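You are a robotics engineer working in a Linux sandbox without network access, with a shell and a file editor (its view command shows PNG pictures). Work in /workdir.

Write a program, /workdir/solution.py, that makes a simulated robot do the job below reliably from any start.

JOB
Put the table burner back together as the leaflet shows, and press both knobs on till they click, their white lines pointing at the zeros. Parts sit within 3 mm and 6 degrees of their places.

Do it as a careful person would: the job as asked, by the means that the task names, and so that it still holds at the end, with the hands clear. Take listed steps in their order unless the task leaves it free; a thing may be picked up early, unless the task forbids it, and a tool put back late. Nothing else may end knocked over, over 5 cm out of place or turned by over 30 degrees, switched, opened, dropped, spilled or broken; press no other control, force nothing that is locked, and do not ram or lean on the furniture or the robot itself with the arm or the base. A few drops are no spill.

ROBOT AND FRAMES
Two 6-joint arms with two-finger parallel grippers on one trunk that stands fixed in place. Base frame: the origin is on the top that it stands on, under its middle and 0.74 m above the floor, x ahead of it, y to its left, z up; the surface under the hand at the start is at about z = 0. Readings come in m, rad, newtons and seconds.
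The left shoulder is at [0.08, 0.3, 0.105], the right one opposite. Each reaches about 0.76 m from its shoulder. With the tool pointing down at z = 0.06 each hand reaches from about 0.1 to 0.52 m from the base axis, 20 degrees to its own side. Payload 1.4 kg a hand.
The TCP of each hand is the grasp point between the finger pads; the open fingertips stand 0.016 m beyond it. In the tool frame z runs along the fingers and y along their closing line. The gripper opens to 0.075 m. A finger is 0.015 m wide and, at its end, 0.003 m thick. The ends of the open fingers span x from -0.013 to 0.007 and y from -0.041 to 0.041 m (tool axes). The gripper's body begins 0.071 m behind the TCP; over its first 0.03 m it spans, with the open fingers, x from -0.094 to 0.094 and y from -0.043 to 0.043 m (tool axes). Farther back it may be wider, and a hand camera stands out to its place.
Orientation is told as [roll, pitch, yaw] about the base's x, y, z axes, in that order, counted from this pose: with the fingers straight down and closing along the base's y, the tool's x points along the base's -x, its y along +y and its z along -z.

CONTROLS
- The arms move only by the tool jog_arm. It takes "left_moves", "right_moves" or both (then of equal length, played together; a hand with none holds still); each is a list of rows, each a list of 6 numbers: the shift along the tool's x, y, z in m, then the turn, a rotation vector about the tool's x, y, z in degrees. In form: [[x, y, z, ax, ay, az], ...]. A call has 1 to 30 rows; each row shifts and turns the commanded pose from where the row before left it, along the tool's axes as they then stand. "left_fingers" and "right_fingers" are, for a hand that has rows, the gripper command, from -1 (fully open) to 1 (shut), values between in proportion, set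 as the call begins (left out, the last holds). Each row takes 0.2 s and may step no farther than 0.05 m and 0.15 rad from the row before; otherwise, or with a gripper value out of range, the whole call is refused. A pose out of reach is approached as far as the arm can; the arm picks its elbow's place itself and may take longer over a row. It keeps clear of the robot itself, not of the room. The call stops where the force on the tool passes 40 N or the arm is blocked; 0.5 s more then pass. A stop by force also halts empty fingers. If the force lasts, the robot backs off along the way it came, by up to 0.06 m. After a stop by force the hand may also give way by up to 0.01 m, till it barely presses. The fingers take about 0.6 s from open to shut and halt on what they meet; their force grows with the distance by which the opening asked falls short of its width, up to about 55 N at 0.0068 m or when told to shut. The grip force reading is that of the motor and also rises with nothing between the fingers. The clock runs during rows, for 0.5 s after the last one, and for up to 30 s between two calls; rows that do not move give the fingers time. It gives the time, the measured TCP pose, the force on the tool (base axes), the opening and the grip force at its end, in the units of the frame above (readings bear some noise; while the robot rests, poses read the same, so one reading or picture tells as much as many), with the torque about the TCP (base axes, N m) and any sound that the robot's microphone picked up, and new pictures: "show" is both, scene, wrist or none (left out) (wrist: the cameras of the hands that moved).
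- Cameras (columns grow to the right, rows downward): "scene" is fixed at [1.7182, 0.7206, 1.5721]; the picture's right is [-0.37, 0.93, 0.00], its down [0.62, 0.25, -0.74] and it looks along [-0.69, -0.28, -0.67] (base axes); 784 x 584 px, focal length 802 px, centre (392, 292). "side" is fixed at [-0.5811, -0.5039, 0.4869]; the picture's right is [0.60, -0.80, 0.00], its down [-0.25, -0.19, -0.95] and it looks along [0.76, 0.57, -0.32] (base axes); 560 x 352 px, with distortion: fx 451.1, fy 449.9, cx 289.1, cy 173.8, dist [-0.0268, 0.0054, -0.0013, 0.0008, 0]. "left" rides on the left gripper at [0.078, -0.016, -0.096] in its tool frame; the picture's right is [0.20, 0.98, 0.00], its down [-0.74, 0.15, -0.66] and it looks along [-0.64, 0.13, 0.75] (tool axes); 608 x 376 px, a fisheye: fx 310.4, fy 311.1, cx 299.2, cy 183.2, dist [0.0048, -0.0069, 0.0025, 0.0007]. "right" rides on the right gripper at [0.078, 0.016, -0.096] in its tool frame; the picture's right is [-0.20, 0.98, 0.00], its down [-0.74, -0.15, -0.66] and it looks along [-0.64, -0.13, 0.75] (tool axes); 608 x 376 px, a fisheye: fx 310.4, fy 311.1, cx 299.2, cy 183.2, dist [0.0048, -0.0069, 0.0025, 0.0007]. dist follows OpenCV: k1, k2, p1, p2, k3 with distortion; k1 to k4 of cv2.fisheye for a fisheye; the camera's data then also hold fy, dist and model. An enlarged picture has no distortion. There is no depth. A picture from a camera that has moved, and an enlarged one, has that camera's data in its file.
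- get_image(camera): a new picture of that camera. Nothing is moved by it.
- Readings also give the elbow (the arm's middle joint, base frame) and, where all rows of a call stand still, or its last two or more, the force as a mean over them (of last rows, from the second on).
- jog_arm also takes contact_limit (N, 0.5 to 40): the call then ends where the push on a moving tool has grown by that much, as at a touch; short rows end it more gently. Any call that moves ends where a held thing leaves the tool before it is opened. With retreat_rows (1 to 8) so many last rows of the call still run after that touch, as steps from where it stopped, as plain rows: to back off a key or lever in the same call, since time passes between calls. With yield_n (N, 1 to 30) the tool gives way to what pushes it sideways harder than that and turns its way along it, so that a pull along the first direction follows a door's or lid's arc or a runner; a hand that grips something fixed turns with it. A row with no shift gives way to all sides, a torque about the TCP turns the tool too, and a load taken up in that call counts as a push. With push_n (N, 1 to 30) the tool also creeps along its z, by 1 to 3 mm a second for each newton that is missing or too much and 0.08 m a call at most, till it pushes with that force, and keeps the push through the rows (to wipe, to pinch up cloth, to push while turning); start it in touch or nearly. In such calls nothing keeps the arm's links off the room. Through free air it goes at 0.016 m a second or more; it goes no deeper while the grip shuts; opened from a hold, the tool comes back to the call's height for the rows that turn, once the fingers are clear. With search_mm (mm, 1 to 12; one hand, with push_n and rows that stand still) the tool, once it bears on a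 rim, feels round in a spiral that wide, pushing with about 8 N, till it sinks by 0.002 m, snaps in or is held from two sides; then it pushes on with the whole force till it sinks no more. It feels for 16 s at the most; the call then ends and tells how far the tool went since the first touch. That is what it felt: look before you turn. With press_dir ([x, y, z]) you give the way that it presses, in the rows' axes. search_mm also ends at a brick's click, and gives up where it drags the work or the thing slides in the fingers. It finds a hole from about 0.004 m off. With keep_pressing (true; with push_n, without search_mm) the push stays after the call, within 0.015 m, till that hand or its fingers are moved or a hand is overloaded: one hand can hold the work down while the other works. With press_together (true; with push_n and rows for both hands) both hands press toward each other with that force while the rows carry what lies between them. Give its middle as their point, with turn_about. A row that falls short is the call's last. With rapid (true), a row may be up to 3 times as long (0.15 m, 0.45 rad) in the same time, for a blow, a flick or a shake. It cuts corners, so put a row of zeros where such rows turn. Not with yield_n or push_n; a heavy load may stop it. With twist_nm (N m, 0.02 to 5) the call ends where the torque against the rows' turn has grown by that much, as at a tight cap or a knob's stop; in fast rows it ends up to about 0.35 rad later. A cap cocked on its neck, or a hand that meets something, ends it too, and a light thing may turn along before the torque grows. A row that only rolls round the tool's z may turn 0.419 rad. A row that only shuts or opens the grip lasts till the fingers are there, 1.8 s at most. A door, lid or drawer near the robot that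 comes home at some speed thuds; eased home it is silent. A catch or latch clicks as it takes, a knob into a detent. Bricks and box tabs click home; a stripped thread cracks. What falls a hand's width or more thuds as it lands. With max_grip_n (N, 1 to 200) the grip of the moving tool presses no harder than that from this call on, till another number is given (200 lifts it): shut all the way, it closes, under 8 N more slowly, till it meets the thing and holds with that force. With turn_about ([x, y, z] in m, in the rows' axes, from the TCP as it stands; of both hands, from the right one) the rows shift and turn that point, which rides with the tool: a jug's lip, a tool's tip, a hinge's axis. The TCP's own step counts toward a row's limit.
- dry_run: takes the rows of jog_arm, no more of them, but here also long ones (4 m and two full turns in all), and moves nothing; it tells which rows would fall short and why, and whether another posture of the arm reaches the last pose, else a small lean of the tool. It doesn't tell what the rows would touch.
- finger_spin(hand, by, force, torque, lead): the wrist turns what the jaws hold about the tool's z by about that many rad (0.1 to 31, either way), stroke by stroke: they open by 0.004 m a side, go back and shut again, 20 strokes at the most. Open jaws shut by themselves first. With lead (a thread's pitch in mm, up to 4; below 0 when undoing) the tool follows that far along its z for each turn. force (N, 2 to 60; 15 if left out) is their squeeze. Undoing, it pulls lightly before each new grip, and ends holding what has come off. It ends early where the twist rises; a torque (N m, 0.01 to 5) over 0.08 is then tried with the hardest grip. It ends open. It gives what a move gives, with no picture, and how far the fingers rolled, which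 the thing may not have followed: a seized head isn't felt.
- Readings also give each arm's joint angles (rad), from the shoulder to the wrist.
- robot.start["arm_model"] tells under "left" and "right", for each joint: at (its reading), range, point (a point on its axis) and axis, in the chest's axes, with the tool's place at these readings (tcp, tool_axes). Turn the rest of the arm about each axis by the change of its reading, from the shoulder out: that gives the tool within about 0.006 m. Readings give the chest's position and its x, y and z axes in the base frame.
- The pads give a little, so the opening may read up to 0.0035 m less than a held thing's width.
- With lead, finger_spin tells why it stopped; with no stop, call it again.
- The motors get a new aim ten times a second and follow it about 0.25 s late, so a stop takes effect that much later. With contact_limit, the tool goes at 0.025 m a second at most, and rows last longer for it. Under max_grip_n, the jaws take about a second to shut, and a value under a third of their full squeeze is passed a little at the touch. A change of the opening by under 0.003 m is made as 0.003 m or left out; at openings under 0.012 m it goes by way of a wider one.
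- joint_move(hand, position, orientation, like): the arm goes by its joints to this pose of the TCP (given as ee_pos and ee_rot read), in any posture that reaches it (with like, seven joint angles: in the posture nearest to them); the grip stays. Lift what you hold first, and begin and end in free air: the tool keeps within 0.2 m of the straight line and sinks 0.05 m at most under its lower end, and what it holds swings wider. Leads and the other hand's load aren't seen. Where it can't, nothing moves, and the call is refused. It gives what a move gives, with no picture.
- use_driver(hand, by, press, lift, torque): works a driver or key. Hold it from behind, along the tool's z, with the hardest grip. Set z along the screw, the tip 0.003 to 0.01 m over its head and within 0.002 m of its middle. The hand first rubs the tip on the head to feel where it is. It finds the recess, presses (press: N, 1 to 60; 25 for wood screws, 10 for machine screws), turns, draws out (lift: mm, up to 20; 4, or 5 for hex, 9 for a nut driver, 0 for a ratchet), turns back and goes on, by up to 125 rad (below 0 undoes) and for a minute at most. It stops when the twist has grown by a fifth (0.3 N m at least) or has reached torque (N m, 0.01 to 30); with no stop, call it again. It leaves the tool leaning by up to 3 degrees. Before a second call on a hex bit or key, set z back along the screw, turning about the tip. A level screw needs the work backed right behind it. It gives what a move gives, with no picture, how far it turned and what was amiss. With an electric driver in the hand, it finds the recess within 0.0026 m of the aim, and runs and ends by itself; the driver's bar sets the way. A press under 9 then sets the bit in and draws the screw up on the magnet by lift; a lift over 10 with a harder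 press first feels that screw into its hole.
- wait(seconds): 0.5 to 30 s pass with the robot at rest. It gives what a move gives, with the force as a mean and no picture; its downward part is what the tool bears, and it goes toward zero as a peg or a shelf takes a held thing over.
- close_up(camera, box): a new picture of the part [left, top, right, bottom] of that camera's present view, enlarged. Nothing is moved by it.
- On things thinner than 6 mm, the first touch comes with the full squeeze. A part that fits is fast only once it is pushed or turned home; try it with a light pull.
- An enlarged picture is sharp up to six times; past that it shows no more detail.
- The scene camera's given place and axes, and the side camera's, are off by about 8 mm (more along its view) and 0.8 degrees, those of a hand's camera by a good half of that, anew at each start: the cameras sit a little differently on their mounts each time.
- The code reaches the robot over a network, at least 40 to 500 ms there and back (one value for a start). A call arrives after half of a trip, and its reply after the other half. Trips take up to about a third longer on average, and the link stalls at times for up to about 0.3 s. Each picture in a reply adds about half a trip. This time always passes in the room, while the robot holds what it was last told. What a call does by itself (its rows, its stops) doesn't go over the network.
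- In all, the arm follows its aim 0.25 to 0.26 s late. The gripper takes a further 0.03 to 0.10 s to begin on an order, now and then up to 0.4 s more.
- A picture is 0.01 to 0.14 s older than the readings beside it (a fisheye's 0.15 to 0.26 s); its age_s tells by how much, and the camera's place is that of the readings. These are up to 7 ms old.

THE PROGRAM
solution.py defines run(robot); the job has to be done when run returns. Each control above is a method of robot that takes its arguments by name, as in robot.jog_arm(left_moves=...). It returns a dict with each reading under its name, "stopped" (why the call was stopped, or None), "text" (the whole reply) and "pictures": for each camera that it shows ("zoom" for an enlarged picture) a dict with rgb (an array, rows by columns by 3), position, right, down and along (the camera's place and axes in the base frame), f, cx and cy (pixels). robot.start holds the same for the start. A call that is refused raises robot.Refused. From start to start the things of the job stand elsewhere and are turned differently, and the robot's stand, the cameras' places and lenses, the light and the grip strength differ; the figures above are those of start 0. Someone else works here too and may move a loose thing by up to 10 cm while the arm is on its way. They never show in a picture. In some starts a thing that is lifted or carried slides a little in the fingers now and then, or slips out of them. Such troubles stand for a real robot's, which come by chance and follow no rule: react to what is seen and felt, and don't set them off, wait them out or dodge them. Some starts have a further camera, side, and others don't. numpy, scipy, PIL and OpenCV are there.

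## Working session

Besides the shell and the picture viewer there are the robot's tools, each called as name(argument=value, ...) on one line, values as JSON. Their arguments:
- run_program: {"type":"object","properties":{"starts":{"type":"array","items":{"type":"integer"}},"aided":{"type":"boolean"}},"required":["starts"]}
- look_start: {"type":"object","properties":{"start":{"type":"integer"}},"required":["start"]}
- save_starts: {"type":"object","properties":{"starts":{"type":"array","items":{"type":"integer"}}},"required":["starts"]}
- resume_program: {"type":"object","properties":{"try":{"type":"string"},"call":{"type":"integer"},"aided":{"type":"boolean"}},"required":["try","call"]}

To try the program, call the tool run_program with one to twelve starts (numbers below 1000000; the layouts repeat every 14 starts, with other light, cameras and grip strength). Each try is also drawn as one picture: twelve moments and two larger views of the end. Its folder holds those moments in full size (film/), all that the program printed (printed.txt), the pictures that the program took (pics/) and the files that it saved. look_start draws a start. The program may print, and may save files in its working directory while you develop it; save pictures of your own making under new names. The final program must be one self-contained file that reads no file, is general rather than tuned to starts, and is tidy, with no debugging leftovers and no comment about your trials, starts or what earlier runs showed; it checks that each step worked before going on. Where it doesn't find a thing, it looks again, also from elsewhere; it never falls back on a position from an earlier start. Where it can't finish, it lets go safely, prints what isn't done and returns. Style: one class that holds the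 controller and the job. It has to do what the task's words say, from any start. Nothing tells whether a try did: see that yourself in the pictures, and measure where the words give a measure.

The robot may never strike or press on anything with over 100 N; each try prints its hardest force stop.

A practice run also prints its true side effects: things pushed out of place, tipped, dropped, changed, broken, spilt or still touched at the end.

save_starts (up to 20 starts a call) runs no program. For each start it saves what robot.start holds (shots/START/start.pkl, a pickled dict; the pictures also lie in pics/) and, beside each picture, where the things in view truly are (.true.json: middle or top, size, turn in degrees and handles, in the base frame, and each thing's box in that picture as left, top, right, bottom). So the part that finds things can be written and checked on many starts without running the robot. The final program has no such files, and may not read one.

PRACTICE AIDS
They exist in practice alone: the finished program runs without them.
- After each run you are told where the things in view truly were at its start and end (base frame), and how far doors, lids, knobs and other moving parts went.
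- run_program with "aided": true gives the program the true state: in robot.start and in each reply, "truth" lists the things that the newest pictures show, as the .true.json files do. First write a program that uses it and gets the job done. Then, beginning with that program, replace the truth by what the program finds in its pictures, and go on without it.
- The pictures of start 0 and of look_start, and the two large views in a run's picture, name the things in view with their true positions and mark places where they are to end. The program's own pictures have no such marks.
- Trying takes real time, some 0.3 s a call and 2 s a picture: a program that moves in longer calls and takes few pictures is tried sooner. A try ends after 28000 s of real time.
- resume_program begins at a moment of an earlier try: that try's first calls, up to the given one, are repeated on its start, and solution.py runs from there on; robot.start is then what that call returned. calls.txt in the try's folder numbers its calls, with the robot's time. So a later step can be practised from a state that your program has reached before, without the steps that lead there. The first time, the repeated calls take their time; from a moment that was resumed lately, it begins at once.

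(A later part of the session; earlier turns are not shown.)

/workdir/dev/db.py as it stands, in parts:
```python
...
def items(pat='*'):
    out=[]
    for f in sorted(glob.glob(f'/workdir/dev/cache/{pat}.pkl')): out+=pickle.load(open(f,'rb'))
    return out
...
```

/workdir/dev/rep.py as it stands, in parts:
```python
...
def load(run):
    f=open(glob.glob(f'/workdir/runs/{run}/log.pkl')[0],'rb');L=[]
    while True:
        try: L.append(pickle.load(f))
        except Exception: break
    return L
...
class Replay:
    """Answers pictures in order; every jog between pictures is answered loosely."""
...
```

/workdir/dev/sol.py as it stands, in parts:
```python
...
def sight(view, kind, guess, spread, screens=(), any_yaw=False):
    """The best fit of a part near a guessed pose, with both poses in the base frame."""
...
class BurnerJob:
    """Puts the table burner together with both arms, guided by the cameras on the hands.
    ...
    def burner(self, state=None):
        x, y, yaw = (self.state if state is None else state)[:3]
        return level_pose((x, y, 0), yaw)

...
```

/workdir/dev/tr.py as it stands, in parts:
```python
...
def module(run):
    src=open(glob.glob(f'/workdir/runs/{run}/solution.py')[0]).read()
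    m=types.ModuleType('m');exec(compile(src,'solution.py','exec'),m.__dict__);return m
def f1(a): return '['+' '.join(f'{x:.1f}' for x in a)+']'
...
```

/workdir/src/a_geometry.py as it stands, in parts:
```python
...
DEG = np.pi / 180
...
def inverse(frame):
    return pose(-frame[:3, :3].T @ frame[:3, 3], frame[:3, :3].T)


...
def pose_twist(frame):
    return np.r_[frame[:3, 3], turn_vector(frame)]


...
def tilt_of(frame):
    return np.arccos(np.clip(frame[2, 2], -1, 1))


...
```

View /workdir/dev/o.png

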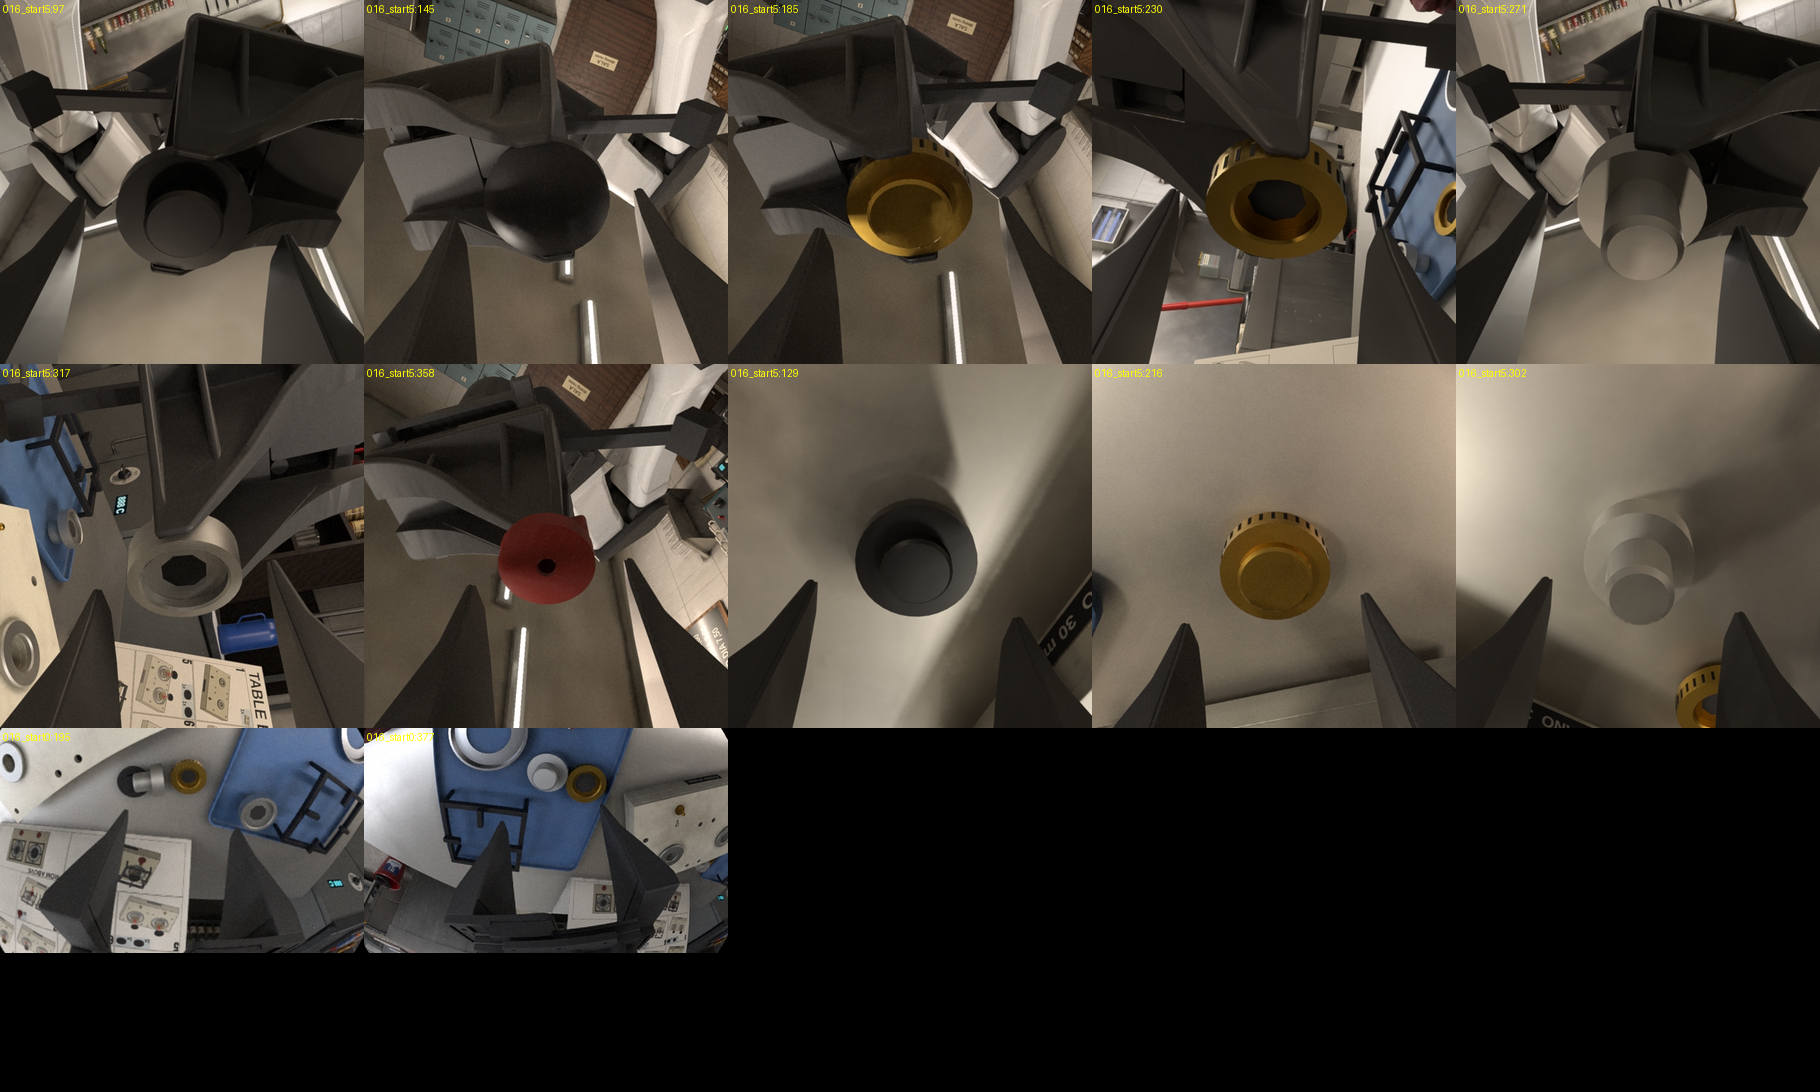

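```bash
cd /workdir/dev; export OMP_NUM_THREADS=1 OPENBLAS_NUM_THREADS=1; cat > c16.py <<'EOF'
"""cache of all sight() calls outside find_parts in a dev run (its own run function). c16.py run"""
import sys,pickle,inspect
from tr import *
run=sys.argv[1];m=module(run);L=load(run);R=Replay(L);V=[];W=[]
m.LogRobot=lambda r:r
o=m.sight
def si(view,kind,guess,spread,screens=(),any_yaw=False):
    r=o(view,kind,guess,spread,screens,any_yaw);who=sys._getframe(1).f_code.co_name
    if who in('aim','take_over','sits_right'):
        V.append(dict(n=R.n,who=who,view={k:x for k,x in vars(view).items() if k not in('arm','tone','strayed')},kind=kind.name,guess=guess,pose=r.pose,score=r.score,screens=screens))
        print(R.n,who,kind.name,round(r.score,2),'tilt',round(tilt_of(r.pose)/DEG),f1(pose_twist(inverse(guess)@r.pose)/U))
    return r
m.sight=si
ol=m.BurnerJob.look
def look(self,arm,points=None):
    v=ol(self,arm,points)
    if points is None and arm.calibrated: W.append(dict(n=R.n,view={k:x for k,x in vars(v).items() if k not in('arm','tone')},burner=self.burner(),truth=L[R.n][2].get('truth')))
    return v
m.BurnerJob.look=look
m.print=lambda *a:print('PRINT',*[str(x)[-80:] for x in a])
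try: m.run(R)
except End as e: print('end',e)
pickle.dump((V,W),open(f'cache/si_{run}.pkl','wb'))
for i,(n,kw,r) in enumerate(L):
    if n=='jog_arm' and ('leant' in r['text'] or 'out of reach' in r['text'] or (r['stopped'] and 'contact_limit' not in kw)): print(i,r['text'][-250:] if not r['stopped'] else r['stopped'])
EOF
(python c16.py 016_start5 > o1.txt 2>&1 & python c16.py 016_start0 > o2.txt 2>&1; wait); cut -c1-150 o1.txt | grep -v " aim .*tilt [0-9] "; echo; grep -v " aim .*tilt [0-9] " o2.txt | cut -c1-150
```

```text
PRINT 75 small burner cap
89 take_over small burner cap 0.73 tilt 90 [0.1 -2.8 2.4 -0.1 0.1 0.0]
93 take_over small burner cap 0.71 tilt 90 [-0.5 -1.6 0.8 0.1 -0.1 0.0]
97 take_over small burner cap 0.67 tilt 89 [-2.8 0.7 -0.4 0.2 -0.7 0.0]
PRINT 114 laid over
127 aim small burner cap 0.81 tilt 180 [0.6 -0.5 1.3 -0.1 -0.2 0.0]
129 aim small burner cap 0.8 tilt 180 [0.2 1.0 -1.0 0.2 -0.2 0.0]
138 take_over small burner cap 0.7 tilt 95 [1.5 2.4 -5.2 0.4 0.7 -0.0]
141 take_over small burner cap 0.7 tilt 95 [0.1 0.7 -0.7 -0.0 0.1 0.0]
145 take_over small burner cap 0.69 tilt 95 [0.8 -1.0 0.6 -0.2 -0.2 -0.0]
PRINT 152 handed back
PRINT 160 small flame crown
179 take_over small flame crown 0.72 tilt 90 [-3.6 1.6 4.2 0.1 -0.2 -0.0]
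182 take_over small flame crown 0.68 tilt 90 [-0.5 1.5 1.1 0.3 0.6 0.0]
185 take_over small flame crown 0.71 tilt 90 [-0.3 -1.1 0.0 0.7 0.2 -0.0]
PRINT 201 laid over
214 aim small flame crown 0.72 tilt 179 [-0.7 -0.3 1.7 0.1 0.4 0.0]
216 aim small flame crown 0.78 tilt 180 [0.6 -0.2 -1.1 -0.2 -0.6 0.0]
225 take_over small flame crown 0.67 tilt 91 [4.0 -2.5 -3.4 0.0 0.8 0.0]
227 take_over small flame crown 0.71 tilt 91 [0.9 -0.1 -0.5 0.4 -0.2 0.0]
230 take_over small flame crown 0.71 tilt 91 [-0.7 -0.1 -0.5 0.1 0.1 -0.0]
PRINT 238 handed back
PRINT 246 small burner body
264 take_over small burner body 0.62 tilt 91 [-3.7 -1.1 2.5 0.9 0.2 -0.0]
267 take_over small burner body 0.54 tilt 91 [-0.3 -0.9 1.0 -0.2 0.1 0.0]
271 take_over small burner body 0.53 tilt 91 [-2.7 0.9 -0.6 -0.0 -0.2 0.0]
PRINT 287 laid over
300 aim small burner body 0.54 tilt 179 [0.0 0.8 0.3 -0.6 0.2 0.0]
302 aim small burner body 0.49 tilt 179 [-0.8 -0.3 -0.1 0.2 0.1 -0.0]
311 take_over small burner body 0.67 tilt 90 [2.7 0.9 -2.4 0.7 -0.1 -0.0]
315 take_over small burner body 0.61 tilt 90 [-0.2 0.1 -0.5 -0.0 0.1 0.0]
317 take_over small burner body 0.6 tilt 90 [-0.3 -0.1 -0.8 -0.1 0.1 -0.0]
PRINT 325 handed back
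PRINT 333 knob
350 take_over knob 0.77 tilt 90 [-0.8 -2.3 1.8 -0.1 -0.2 1.0]
354 take_over knob 0.73 tilt 90 [0.9 -1.5 1.9 0.1 0.3 0.6]
358 take_over knob 0.0 tilt 90 [-0.2 0.9 0.1 0.2 -0.1 0.0]
PRINT 362 ^^^^^^^^^^^^^^^
RuntimeError: the right hand didn't get the knob from the other

PRINT 370 large burner cap
385 take_over large burner cap 0.68 tilt 89 [-2.3 -0.9 4.0 -0.2 0.4 0.0]
389 take_over large burner cap 0.68 tilt 90 [0.0 -0.0 0.3 0.1 -0.0 0.0]
392 take_over large burner cap 0.63 tilt 89 [-1.3 -0.5 -0.4 -0.1 -0.4 -0.0]
PRINT 408 laid over
421 aim large burner cap 0.78 tilt 180 [-0.7 -1.1 1.9 0.2 -0.2 0.0]
424 aim large burner cap 0.82 tilt 180 [-0.6 0.0 -1.6 -0.0 -0.2 -0.0]
433 take_over large burner cap 0.65 tilt 95 [0.2 -3.4 -5.0 0.5 0.8 -0.0]
437 take_over large burner cap 0.64 tilt 95 [-0.3 -0.3 0.0 -0.6 0.5 -0.0]
441 take_over large burner cap 0.62 tilt 95 [3.4 -0.1 -0.0 -0.2 -0.3 0.0]
PRINT 449 handed back
PRINT 457 large flame crown
476 take_over large flame crown 0.69 tilt 90 [-5.6 -1.4 1.9 1.1 0.4 -0.0]
480 take_over large flame crown 0.69 tilt 90 [0.2 0.0 1.2 0.4 -0.3 0.0]
482 take_over large flame crown 0.67 tilt 90 [-3.0 0.9 -0.9 -0.2 -0.7 -0.0]
PRINT 499 laid over
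512 aim large flame crown 0.69 tilt 178 [0.0 0.9 0.9 -1.0 -1.9 -0.0]
514 aim large flame crown 0.76 tilt 179 [0.6 -0.2 -0.6 0.3 0.5 -0.0]
525 take_over large flame crown 0.73 tilt 94 [2.7 -2.3 -3.5 0.3 0.9 0.0]
529 take_over large flame crown 0.76 tilt 93 [-0.5 -0.3 0.5 0.1 0.4 0.0]
532 take_over large flame crown 0.76 tilt 93 [-0.4 -0.2 0.5 0.3 0.1 -0.0]
PRINT 540 handed back
PRINT 549 large burner body
567 take_over large burner body 0.68 tilt 90 [-4.0 -0.1 3.1 -0.4 0.1 0.0]
571 take_over large burner body 0.65 tilt 90 [-0.8 -0.3 -0.6 0.0 -0.1 0.0]
573 take_over large burner body 0.63 tilt 90 [0.6 0.5 0.9 -0.1 0.1 -0.0]
PRINT 587 laid over
600 aim large burner body 0.72 tilt 179 [0.4 -0.6 0.4 0.6 -0.7 -0.0]
602 aim large burner body 0.71 tilt 179 [-0.3 0.2 -0.1 -0.0 0.2 0.0]
612 take_over large burner body 0.72 tilt 94 [0.1 -3.2 -3.2 -0.7 0.1 -0.0]
616 take_over large burner body 0.71 tilt 94 [0.5 -0.6 -0.6 -0.2 0.1 -0.0]
619 take_over large burner body 0.72 tilt 95 [3.1 -0.1 0.3 0.1 -0.5 0.0]
PRINT 625 handed back

PRINT 84 small burner cap
98 take_over small burner cap 0.68 tilt 89 [0.0 -3.0 1.8 -0.3 0.2 0.0]
102 take_over small burner cap 0.65 tilt 89 [-0.7 0.1 -0.5 -0.2 0.2 0.0]
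106 take_over small burner cap 0.64 tilt 90 [-2.4 -1.3 0.1 0.4 0.3 0.0]
PRINT 121 laid over
134 aim small burner cap 0.75 tilt 180 [-2.6 -1.0 1.7 -0.0 -0.6 0.0]
136 aim small burner cap 0.83 tilt 179 [1.4 0.2 -1.7 -0.2 -0.4 -0.0]
PRINT 140 (RuntimeError):
RuntimeError: the small burner cap slipped out of the left hand

PRINT 140 small flame crown
PRINT 151 RuntimeError):
RuntimeError: the small flame crown slipped out of the left hand

PRINT 151 small burner body
168 take_over small burner body 0.57 tilt 90 [0.4 -2.9 2.4 0.4 0.2 0.0]
171 take_over small burner body 0.58 tilt 90 [-2.8 -0.5 -0.0 -0.3 -0.2 -0.0]
175 take_over small burner body 0.59 tilt 90 [-0.2 -0.0 0.1 0.5 0.2 -0.0]
PRINT 191 laid over
205 aim small burner body 0.26 tilt 179 [3.4 -6.4 1.2 0.2 -1.0 -0.0]
PRINT 205 ntimeError):
RuntimeError: the small burner body isn't where it was seen before

PRINT 205 knob
222 take_over knob 0.0 tilt 90 [3.8 -2.0 1.1 0.3 -0.2 -2.6]
PRINT 226 ^^^^^^^^^^^^^^^^
RuntimeError: the left hand didn't get the knob from the other

PRINT 234 large burner cap
254 take_over large burner cap 0.74 tilt 91 [-3.6 1.8 2.5 -0.5 -0.6 -0.0]
258 take_over large burner cap 0.68 tilt 90 [-1.2 -1.4 -0.8 0.2 -0.4 0.0]
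262 take_over large burner cap 0.67 tilt 90 [-0.4 -0.5 -0.3 0.1 -0.2 -0.0]
PRINT 277 laid over
290 aim large burner cap 0.75 tilt 179 [-0.2 -0.6 1.3 0.1 -0.9 -0.0]
292 aim large burner cap 0.78 tilt 180 [-0.0 -0.1 -1.0 -0.1 0.8 0.0]
302 take_over large burner cap 0.71 tilt 94 [3.7 0.9 -1.7 0.4 1.3 -0.0]
304 take_over large burner cap 0.73 tilt 93 [0.6 -0.6 -0.6 -0.5 0.2 -0.0]
308 take_over large burner cap 0.68 tilt 93 [-0.6 0.4 0.9 -0.1 0.1 0.0]
PRINT 315 handed back
PRINT 324 large flame crown
PRINT 332 ntimeError):
RuntimeError: the large flame crown isn't where it was seen before

PRINT 332 large burner body
349 take_over large burner body 0.8 tilt 90 [-3.9 1.4 -1.2 -0.2 0.3 -0.0]
353 take_over large burner body 0.76 tilt 90 [0.4 -0.2 0.2 0.0 0.0 0.0]
356 take_over large burner body 0.71 tilt 89 [-2.3 -1.2 -0.8 0.4 -0.1 0.0]
PRINT 373 laid over
386 aim large burner body 0.45 tilt 178 [0.1 -0.4 1.9 -0.9 -1.2 -0.0]
PRINT 386 ntimeError):
RuntimeError: the large burner body isn't where it was seen before

140 stopped in row 7 (left hand): the held thing left the tool; the commanded pose is now the measured one
151 stopped in row 8 (left hand): the held thing left the tool; the commanded pose is now the measured one
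```

```bash
cd /workdir; ls; wc -l src/*.py
```

```text
build.sh
dev
pics
runs
shots
solution.py
src
start0
   98 src/a_geometry.py
   61 src/b_vision.py
  253 src/c_shapes.py
   84 src/d_fit.py
  250 src/e_find.py
  126 src/f_arm.py
  165 src/g_move.py
  257 src/h_sense.py
  160 src/i_plan.py
  241 src/j_work.py
 1695 total
```

```bash
cd /workdir; cat src/a_geometry.py src/b_vision.py src/c_shapes.py
```

```text
"""Puts the table burner back together: drip rings, bodies, crowns, caps, pan supports, then the knobs.

Every thing is found by fitting its shape to the edges in the pictures of the cameras on the hands. Each
part is measured where it lies, again in the hand over its seat, and once more after it is let go.
"""
from contextlib import suppress
from itertools import combinations, permutations, product
from types import SimpleNamespace as Record

import cv2
import numpy as np
from scipy.ndimage import zoom
from scipy.optimize import least_squares
from scipy.spatial import KDTree
from scipy.spatial.transform import Rotation

MM = 0.001
DEG = np.pi / 180
UP = np.array([0.0, 0.0, 1.0])
TOOL_DOWN = np.diag([-1.0, 1.0, -1.0])


# ---------------------------------------------------------------- poses

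def turn(vector):
    """Rotation matrix of a rotation vector."""
    return cv2.Rodrigues(np.asarray(vector, float))[0]


def turn_vector(matrix):
    return Rotation.from_matrix(matrix[:3, :3]).as_rotvec()


def pose(position=(0, 0, 0), axes=None):
    result = np.eye(4)
    result[:3, 3] = position
    if axes is not None:
        result[:3, :3] = axes
    return result


def level_pose(position, yaw=0.0):
    return pose(position, turn(UP * yaw))


def inverse(frame):
    return pose(-frame[:3, :3].T @ frame[:3, 3], frame[:3, :3].T)


def carry(frame, points):
    """Points given in a frame, in that frame's parent."""
    return np.asarray(points, float) @ frame[:3, :3].T + frame[:3, 3]


def shifted(frame, shift):
    return pose(frame[:3, 3] + shift, frame[:3, :3])


def twist_pose(twist):
    return pose(twist[:3], turn(twist[3:]))


def pose_twist(frame):
    return np.r_[frame[:3, 3], turn_vector(frame)]


def yaw_of(frame):
    return np.arctan2(frame[1, 0] - frame[0, 1], frame[0, 0] + frame[1, 1])


def tilt_of(frame):
    return np.arccos(np.clip(frame[2, 2], -1, 1))


def levelled(frame, limit):
    """A pose without its tilt, if that is under the limit."""
    return level_pose(frame[:3, 3], yaw_of(frame)) if tilt_of(frame) < limit else frame


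def wrap(angle, period=2 * np.pi):
    return (angle + period / 2) % period - period / 2


def heading(angle):
    return np.array([np.cos(angle), np.sin(angle), 0.0])


def distance(frame, other):
    return np.linalg.norm(frame[:3, 3] - other[:3, 3])


def spread_of(shift, angle):
    """Standard errors of a twist, from mm and degrees: one number for all three axes or one for each."""
    return np.r_[np.ones(3) * shift * MM, np.ones(3) * angle * DEG]


def without(items, *gone):
    return [item for item in items if not any(item is other for other in gone)]


# ---------------------------------------------------------------- pictures

def make_view(picture):
    """A picture with its lens, its camera's pose as read, and log tones for edge finding."""
    axes = np.column_stack([picture["right"], picture["down"], picture["along"]])
    rgb = np.asarray(picture["rgb"])
    return Record(
        rgb=rgb,
        tone=np.log(cv2.GaussianBlur(rgb.astype(np.float32), (0, 0), 0.7) + 20),
        read=pose(picture["position"], Rotation.from_matrix(axes).as_matrix()),
        focal=np.array([picture["f"], picture.get("fy", picture["f"])]),
        centre=np.array([picture["cx"], picture["cy"]]) - 0.5,
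        fisheye=np.asarray(picture["dist"]) if picture.get("model") == "fisheye" else None)


def project(view, points):
    """Pixels of points given in the camera's frame."""
    flat, depth = points[..., :2], points[..., 2:]
    if view.fisheye is None:
        return view.centre + view.focal * flat / np.maximum(depth, 1e-4)
    radius = np.linalg.norm(flat, axis=-1, keepdims=True) + 1e-12
    angle = np.minimum(np.arctan2(radius, depth), 1.6)
    bent = angle * np.polyval(np.r_[view.fisheye[::-1], 1], angle ** 2)
    return view.centre + view.focal * flat * bent / radius


def inside(view, pixels, margin=3):
    size = np.array(view.rgb.shape[1::-1])
    return np.all((pixels > margin) & (pixels < size - 1 - margin), axis=-1)


def sample(image, pixels):
    """Interpolated values of an image at an array of pixels."""
    flat = pixels.reshape(-1, 2).astype(np.float32)
    padded = np.pad(flat, ((0, -len(flat) % 256 if len(flat) else 256), (0, 0))).reshape(-1, 256, 2)
    values = cv2.remap(image, padded, None, cv2.INTER_LINEAR, borderMode=cv2.BORDER_REPLICATE)
    return values.reshape(-1, *image.shape[2:])[:len(flat)].reshape(pixels.shape[:-1] + image.shape[2:])


def edge_normals(view, points, tangents):
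    """Pixels of edge points, and the unit normals of the edges in the picture."""
    pixels = project(view, points)
    along = project(view, points + 1e-4 * tangents) - pixels
    along /= np.linalg.norm(along, axis=-1, keepdims=True) + 1e-12
    return pixels, np.stack([-along[..., 1], along[..., 0]], axis=-1)


def edge_peaks(view, pixels, normals, reach):
    """Offsets (pixels) and strengths (0 to 1) of the picture's edges along each normal."""
    steps = np.arange(-reach - 3, reach + 4)
    line = pixels[:, None] + steps[:, None] * normals[:, None]
    aside = 1.5 * normals[:, None, ::-1] * [1, -1]
    profile = sum(sample(view.tone, line + k * aside) for k in (-1, 0, 1)) / 3
    slope = np.linalg.norm(profile[:, 2:] - profile[:, :-2], axis=-1)
    before, here, after = slope[:, 1:-3], slope[:, 2:-2], slope[:, 3:-1]
    crisp = np.maximum(here - 0.7 * np.minimum(slope[:, :-4], slope[:, 4:]) - 0.015, 0)
    strength = crisp / (crisp + 0.06) * ((here >= before) & (here > after))
    fraction = 0.5 * (after - before) / np.maximum(2 * here - before - after, 1e-6)
    return steps[3:-3] + np.clip(fraction, -0.5, 0.5), strength


# ---------------------------------------------------------------- shapes
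# Given in mm about the middle of each thing's underside. An edge is a row of point, tangent and,
# for the outline of an upright cylinder, its signed radius. Solids hide edges and block paths.

def circle(radius, z, x=0, y=0):
    angle = np.linspace(0, 2 * np.pi, int(14 + 1.5 * radius), endpoint=False)
    cos, sin, zero = np.cos(angle), np.sin(angle), 0 * angle
    return Record(edges=np.c_[x + radius * cos, y + radius * sin, z + zero, -sin, cos, zero, zero])


def line(start, end, step=3.0, limb=0):
    span = np.subtract(end, start)
    length = np.linalg.norm(span)
    count = max(2, int(length / step))
    points = start + span * (np.arange(count)[:, None] + 0.5) / count
    return Record(edges=np.c_[points, np.tile(np.r_[span / length, limb], (count, 1))])


def join(*pieces):
    widths = {"edges": 7, "tubes": 6, "boxes": 6}
    return Record(**{key: np.vstack([getattr(piece, key, np.zeros((0, width))) for piece in pieces])
                     for key, width in widths.items()})


def cylinder(radius, low, high, x=0, y=0, bore=-9):
    limbs = [line((x, y, low), (x, y, high), limb=sign * radius) for sign in (-1, 1)]
    return join(circle(radius, low, x, y), circle(radius, high, x, y), *limbs,
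                Record(tubes=[[x, y, bore, radius, low, high]]))


def box(low, high, step=4.0):
    corners = np.array([low, high], float)
    sides = []
    for pick in np.ndindex(2, 2, 2):
        for axis in np.flatnonzero(np.array(pick) == 0):
            start = corners[pick, (0, 1, 2)]
            sides.append(line(start, np.where(np.arange(3) == axis, high, start), step))
    return join(*sides, Record(boxes=[np.r_[corners.min(0), corners.max(0)]]))


def shape(*pieces):
    whole = join(*pieces)
    return Record(points=whole.edges[:, :3] * MM, tangents=whole.edges[:, 3:6],
                  limbs=whole.edges[:, 6] * MM, tubes=whole.tubes * MM, boxes=whole.boxes * MM,
                  extent=np.abs(whole.edges[:, :3]).max(0) * MM)


SIGNS = (-1, 1)
SOCKETS = {"large": (-78, 28), "small": (78, 28)}
SPINDLES = {"large": (-78, -80), "small": (78, -80)}
LEG_HOLES = [(x + 60 * a, y + 60 * b) for x, y in SOCKETS.values() for a in SIGNS for b in SIGNS]
BURNER_TOP = 50 * MM
TRAY_FLOOR = 4 * MM
TRAY_HALF = np.array([132.5, 162.5]) * MM


def burner_shape():
    pieces = [Record(boxes=[[-160, -105, 0, 160, 105, 50]])]
    pieces += [line((-160, 104.8 * s, 50), (160, 104.8 * s, 50), 5) for s in SIGNS]
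    pieces += [line((159.8 * s, -105, 50), (159.8 * s, 105, 50), 5) for s in SIGNS]
    pieces += [circle(4.8, 50, *hole) for hole in LEG_HOLES]
    for size, bore in (("large", 16), ("small", 12.5)):
        socket, spindle = SOCKETS[size], SPINDLES[size]
        pieces += [cylinder(30, 50, 54.7, *socket, bore=bore), circle(bore, 54.7, *socket),
                   cylinder(9, 50, 53, *spindle), cylinder(3, 53, 64, *spindle)]
    return shape(*pieces)


def tray_shape():
    x, y = TRAY_HALF / MM
    return shape(*[box((-x, (y - 6) * s, 0), (x, y * s, 14)) for s in SIGNS],
                 *[box(((x - 6) * s, -y, 0), (x * s, y, 14)) for s in SIGNS])


def ring_shape():
    walls = [[0, 0, 50.3, 53.3, 9, 12.2], [0, 0, 49.3, 51.8, 2.2, 9], [0, 0, 31.1, 50.3, 0, 2.2]]
    return shape(circle(53.3, 12.2), circle(50.3, 12.2), circle(48.3, 2.2), circle(31.1, 2.2), Record(tubes=walls))


def body_shape(radius, stem):
    return shape(cylinder(radius, 22, 36, bore=radius - 5), cylinder(stem, 2, 22),
                 circle(radius - 4, 36), circle(radius - 5, 35), Record(tubes=[[0, 0, -9, radius, 22, 30]]))


def crown_shape(radius):
    return shape(cylinder(radius, 5, 16, bore=radius - 9), circle(radius - 8, 16), circle(radius - 9, 15),
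                 Record(tubes=[[0, 0, -9, radius - 8, 0, 10]]))


def cap_shape(radius):
    return shape(cylinder(radius, 6.2, 12.2), Record(tubes=[[0, 0, -9, radius - 10, 0, 7]]))


def support_shape():
    pieces = [cylinder(3.8, 3.5, 35.7, 60 * a, 60 * b) for a in SIGNS for b in SIGNS]
    pieces += [Record(tubes=[[60 * a, 60 * b, -9, 2.5, 0, 4]]) for a in SIGNS for b in SIGNS]
    for s in SIGNS:
        pieces += [box((-63.8, 60 * s - 3.8, 35.7), (63.8, 60 * s + 3.8, 44.1), 5),
                   box((60 * s - 3.8, -63.8, 35.7), (60 * s + 3.8, 63.8, 44.1), 5),
                   box((35.3 * s, -3.7, 45.5), (63.8 * s, 3.7, 54.2)),
                   box((-3.7, 35.3 * s, 45.5), (3.7, 63.8 * s, 54.2))]
    return shape(*pieces)


def knob_shape():
    stripe = [line((1.5 * s, 2.9, 24.6), (1.5 * s, 17.4, 24.6), 1.2) for s in SIGNS]
    stripe += [line((-1.5, y, 24.6), (1.5, y, 24.6), 1.2) for y in (2.9, 17.4)]
    return shape(cylinder(17.9, 0.1, 8.1), box((-5.9, -16.7, 8.1), (5.9, 16.7, 23.2), 2), *stripe)


# A finger's cross-sections in the tool frame, mm: z, near x, far x, inner y, outer y.
FINGER = np.array([[16, 3.2, -4.7, 0.2, 2.5], [14.5, 5.2, -7.1, 0.2, 2.8], [4, 5.1, -17.9, 0.3, 4.9],
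                   [-6, 5.1, -25, 0.4, 6.2], [-22, 5, -39.5, 1.4, 11.8],
                   [-40, 4.9, -55.6, 2.5, 19.6], [-54, 4.8, -87.6, 3.4, 25.4]]) * MM


def finger_corners(opening):
    """Corners of both fingers in the tool frame: finger, section, corner, coordinate."""
    z, near, far, inner, outer = FINGER.T
    outline = ((near, inner), (near, outer), ((near + far) / 2, outer),
               (far, np.minimum(outer, inner + 3 * MM)), (far, inner))
    return np.array([np.stack([np.c_[x, sign * (opening / 2 + y), z] for x, y in outline], axis=1)
                     for sign in SIGNS])


def make_grip(tool, width, tip, cost, firm):
    return Record(pose=tool, hold=inverse(tool), width=width * MM, opening=min(width + 15, 75) * MM, tip=tip * MM,
                  cost=cost, firm=firm)


def grips(width, tip, contact, yaw=0, cant=0, cost=0, leans=(0, 6, 12, 17, 22, 26, 34, -11, -22, -30), firm=True):
    """Ways to grip a part, with the tool leaning more or less about its closing line (mm and degrees).

    The pads meet the part around the contact point and the fingertips reach down to the height tip.
    Only firm grips are used to fit a part.
    """
    result = []
    for lean in leans:
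        axes = turn([cant * DEG, 0, 0]) @ turn([0, -lean * DEG, 0]) @ TOOL_DOWN
        height = tip * MM - (finger_corners(0).reshape(-1, 3) @ axes[2]).min()
        middle = np.subtract(contact, (3, 0, 0)) * MM
        tool = level_pose((0, 0, 0), yaw * DEG) @ pose(middle + axes[:, 2] * (height - middle[2]) / axes[2, 2], axes)
        result.append(make_grip(tool, width, tip, cost + (lean / 14) ** 2, firm))
    return result


def rim_grips(width, height, yaws):
    """Ways to take a part that lies on its side or upside down, across its rim at this height (mm and degrees)."""
    return [make_grip(level_pose(UP * height * MM, yaw * DEG) @ pose(axes=turn([0, lean * DEG, 0]) @ TOOL_DOWN)
                      @ pose((1 * MM, 0, -13 * MM)), width, height - width / 2, 0, False)
            for yaw in yaws for lean in range(60, 301, 15)]


def part_kind(name, model, tint, face, top, seat, depth, places, turns, *grip_sets, rim=None):
    """One kind of part (lengths in mm).

    face: points on it that have its tint; top: height of its clearest outline; seat: height of its
    underside once it is in place; depth: how far it sinks in; turns: its order of symmetry; rim: for
    a part small enough to overturn, the height of the middle of its widest rim.
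    """
    feet = [(x + r * np.cos(a), y + r * np.sin(a), low) for x, y, _, r, low, _ in model.tubes
            for a in np.arange(12) * np.pi / 6]
    radius = np.linalg.norm(model.points[:, :2], axis=1).max()
    return Record(name=name, shape=model, tint=tint, face=shape(face).points, top=top * MM, depth=depth * MM,
                  grips=sum(grip_sets, []), hull=np.vstack([model.points[::3], feet]),
                  rim=rim and rim * MM,
                  rim_grips=rim_grips(2 * radius / MM, rim, range(0, 360 // turns, 15)) if rim else [],
                  radius=radius, height=model.extent[2], seats=[pose(np.r_[place, seat] * MM) for place in places],
                  round=turns == ROUND, period=2 * np.pi / turns,
                  turns=[level_pose((0, 0, 0), 2 * np.pi * k / turns) for k in range(turns)])


ROUND = 24
BURNER = burner_shape()
TRAY = tray_shape()
RING = part_kind("drip ring", ring_shape(), "grey", circle(36, 2.2), 12.2, 50, 6.5, SOCKETS.values(), ROUND,
                 *[grips(2.5, 3.5, (0, 51 * s, 9), cant=-8.5 * s) for s in SIGNS])
BODIES = [part_kind(f"{size} burner body", body_shape(radius, stem), "grey", circle(radius - 2, 36), 36, 34, 22,
                    [SOCKETS[size]], ROUND, grips(2 * radius, 22, (0, 0, 30)), rim=29)
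          for size, radius, stem in (("large", 27, 15.7), ("small", 21, 12.2))]
CROWNS = [part_kind(f"{size} flame crown", crown_shape(radius), "yellow", circle(radius - 4, 16), 16, 65, 5,
                    [SOCKETS[size]], ROUND, grips(2 * radius, 4, (0, 0, 11)), rim=10.5)
          for size, radius in (("large", 29), ("small", 23))]
CAPS = [part_kind(f"{size} burner cap", cap_shape(radius), "grey", circle(radius - 8, 13), 12.2, 75, 6,
                  [SOCKETS[size]], ROUND, grips(2 * radius, 4.5, (0, 0, 9)), rim=9.2)
        for size, radius in (("large", 29), ("small", 23))]
SUPPORT = part_kind("pan support", support_shape(), "grey",
                    join(*[line((-60, 60 * s, 44), (60, 60 * s, 44), 10) for s in SIGNS]), 44.1, 44, 6,
                    SOCKETS.values(), 4, *[grips(8, 27, (21, 60 * s, 40)) for s in SIGNS],
                    *[grips(29, 43, (0, 49.5 * s, 49), cost=1.5) for s in SIGNS])
KNOB = part_kind("knob", knob_shape(), "red", circle(11, 8), 8.1, 53, 12, SPINDLES.values(), 1,
                 *[grips(12, 10, (0, 0, 18), yaw) for yaw in (90, 270)],
                 *[grips(34, 10, (0, 0, 18), yaw, cost=0.8) for yaw in (0, 180)],
                 *[grips(36, 2, (0, 0, 6), yaw, cost=5, leans=(0, -14, -22, -30), firm=False)
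                   for yaw in range(0, 360, 18)], rim=4.1)
# In the leaflet's order.
KINDS = [RING, *BODIES, *CROWNS, *CAPS, SUPPORT, KNOB]


def turned_like(kind, frame, other):
    """Of the poses that a part's symmetry makes the same as this one, the one turned most like the other."""
    yaw = yaw_of(inverse(frame) @ other)
    return frame @ level_pose((0, 0, 0), yaw if kind.round else yaw - wrap(yaw, kind.period))


def blocked(solid, points, eye, skin=0.3 * MM):
    """Which lines of sight from the points to the eye, all in its frame, pass through a shape."""
    way = eye - points
    way = np.where(np.abs(way) < 1e-9, 1e-9, way)
    hit = np.zeros(len(points), bool)
    for corners in solid.boxes:
        ends = np.array([corners[:3] + skin - points, corners[3:] - skin - points]) / way
        hit |= np.maximum(ends.min(0).max(1), 0) < np.minimum(ends.max(0).min(1), 1)
    for x, y, bore, radius, low, high in solid.tubes:
        ends = np.clip((np.array([[low + skin], [high - skin]]) - points[:, 2]) / way[:, 2], 0, 1)
        start, flat = points[:, :2] - (x, y), way[:, :2]
        nearest = np.clip(-(start * flat).sum(1) / (flat ** 2).sum(1), ends.min(0), ends.max(0))
        reach = np.linalg.norm(start + np.vstack([ends, nearest])[..., None] * flat, axis=-1)
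        hit |= (ends[0] != ends[1]) & (reach[2] < radius - skin) & (reach.max(0) > bore + skin)
    return hit


def clearance(solid, frame, points):
    """Distance of points from a shape at a pose and from all that lies under it; far points get 0.1 m."""
    local, gaps = carry(inverse(frame), points), np.full(len(points), 0.1)
    near = np.all(np.abs(local) < solid.extent + 40 * MM, axis=1)
    if near.any():
        local = local[near]
        beyond = np.maximum((solid.boxes[:, None, :3] - local) * [1, 1, 0], local - solid.boxes[:, None, 3:])
        x, y, bore, radius, _, high = solid.tubes.T[..., None]
        reach = np.hypot(local[:, 0] - x, local[:, 1] - y)
        across = np.maximum(np.maximum(reach - radius, bore - reach), 0)
        gaps[near] = np.vstack([np.linalg.norm(np.maximum(beyond, 0), axis=-1),
                                np.hypot(across, np.maximum(local[:, 2] - high, 0))]).min(0)
    return gaps


def finger_outlines(view, tool, opening):
    """Convex patches, in pixels, that the fingers cover; tool is given in the camera's frame."""
    pixels = project(view, carry(tool, finger_corners(opening))).astype(np.float32)
    return [cv2.convexHull(finger[k:k + 2].reshape(-1, 2))[:, 0]
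            for finger in pixels for k in range(len(FINGER) - 1)]


def hand_mask(view, tool, opening, margin=7):
    mask = np.zeros(view.rgb.shape[:2], np.uint8)
    palm = np.array([(x, y, z) for x in (-90, -40, 12) for y in range(-66, 67, 22) for z in (-53, -130)])
    patches = [cv2.convexHull(project(view, carry(tool, palm * MM)).astype(np.float32))[:, 0]]
    for patch in patches + finger_outlines(view, tool, opening):
        cv2.fillConvexPoly(mask, np.round(np.clip(patch, -9000, 9000)).astype(np.int32), 255)
    return cv2.dilate(mask, np.ones((2 * margin + 1, 2 * margin + 1), np.uint8))
```

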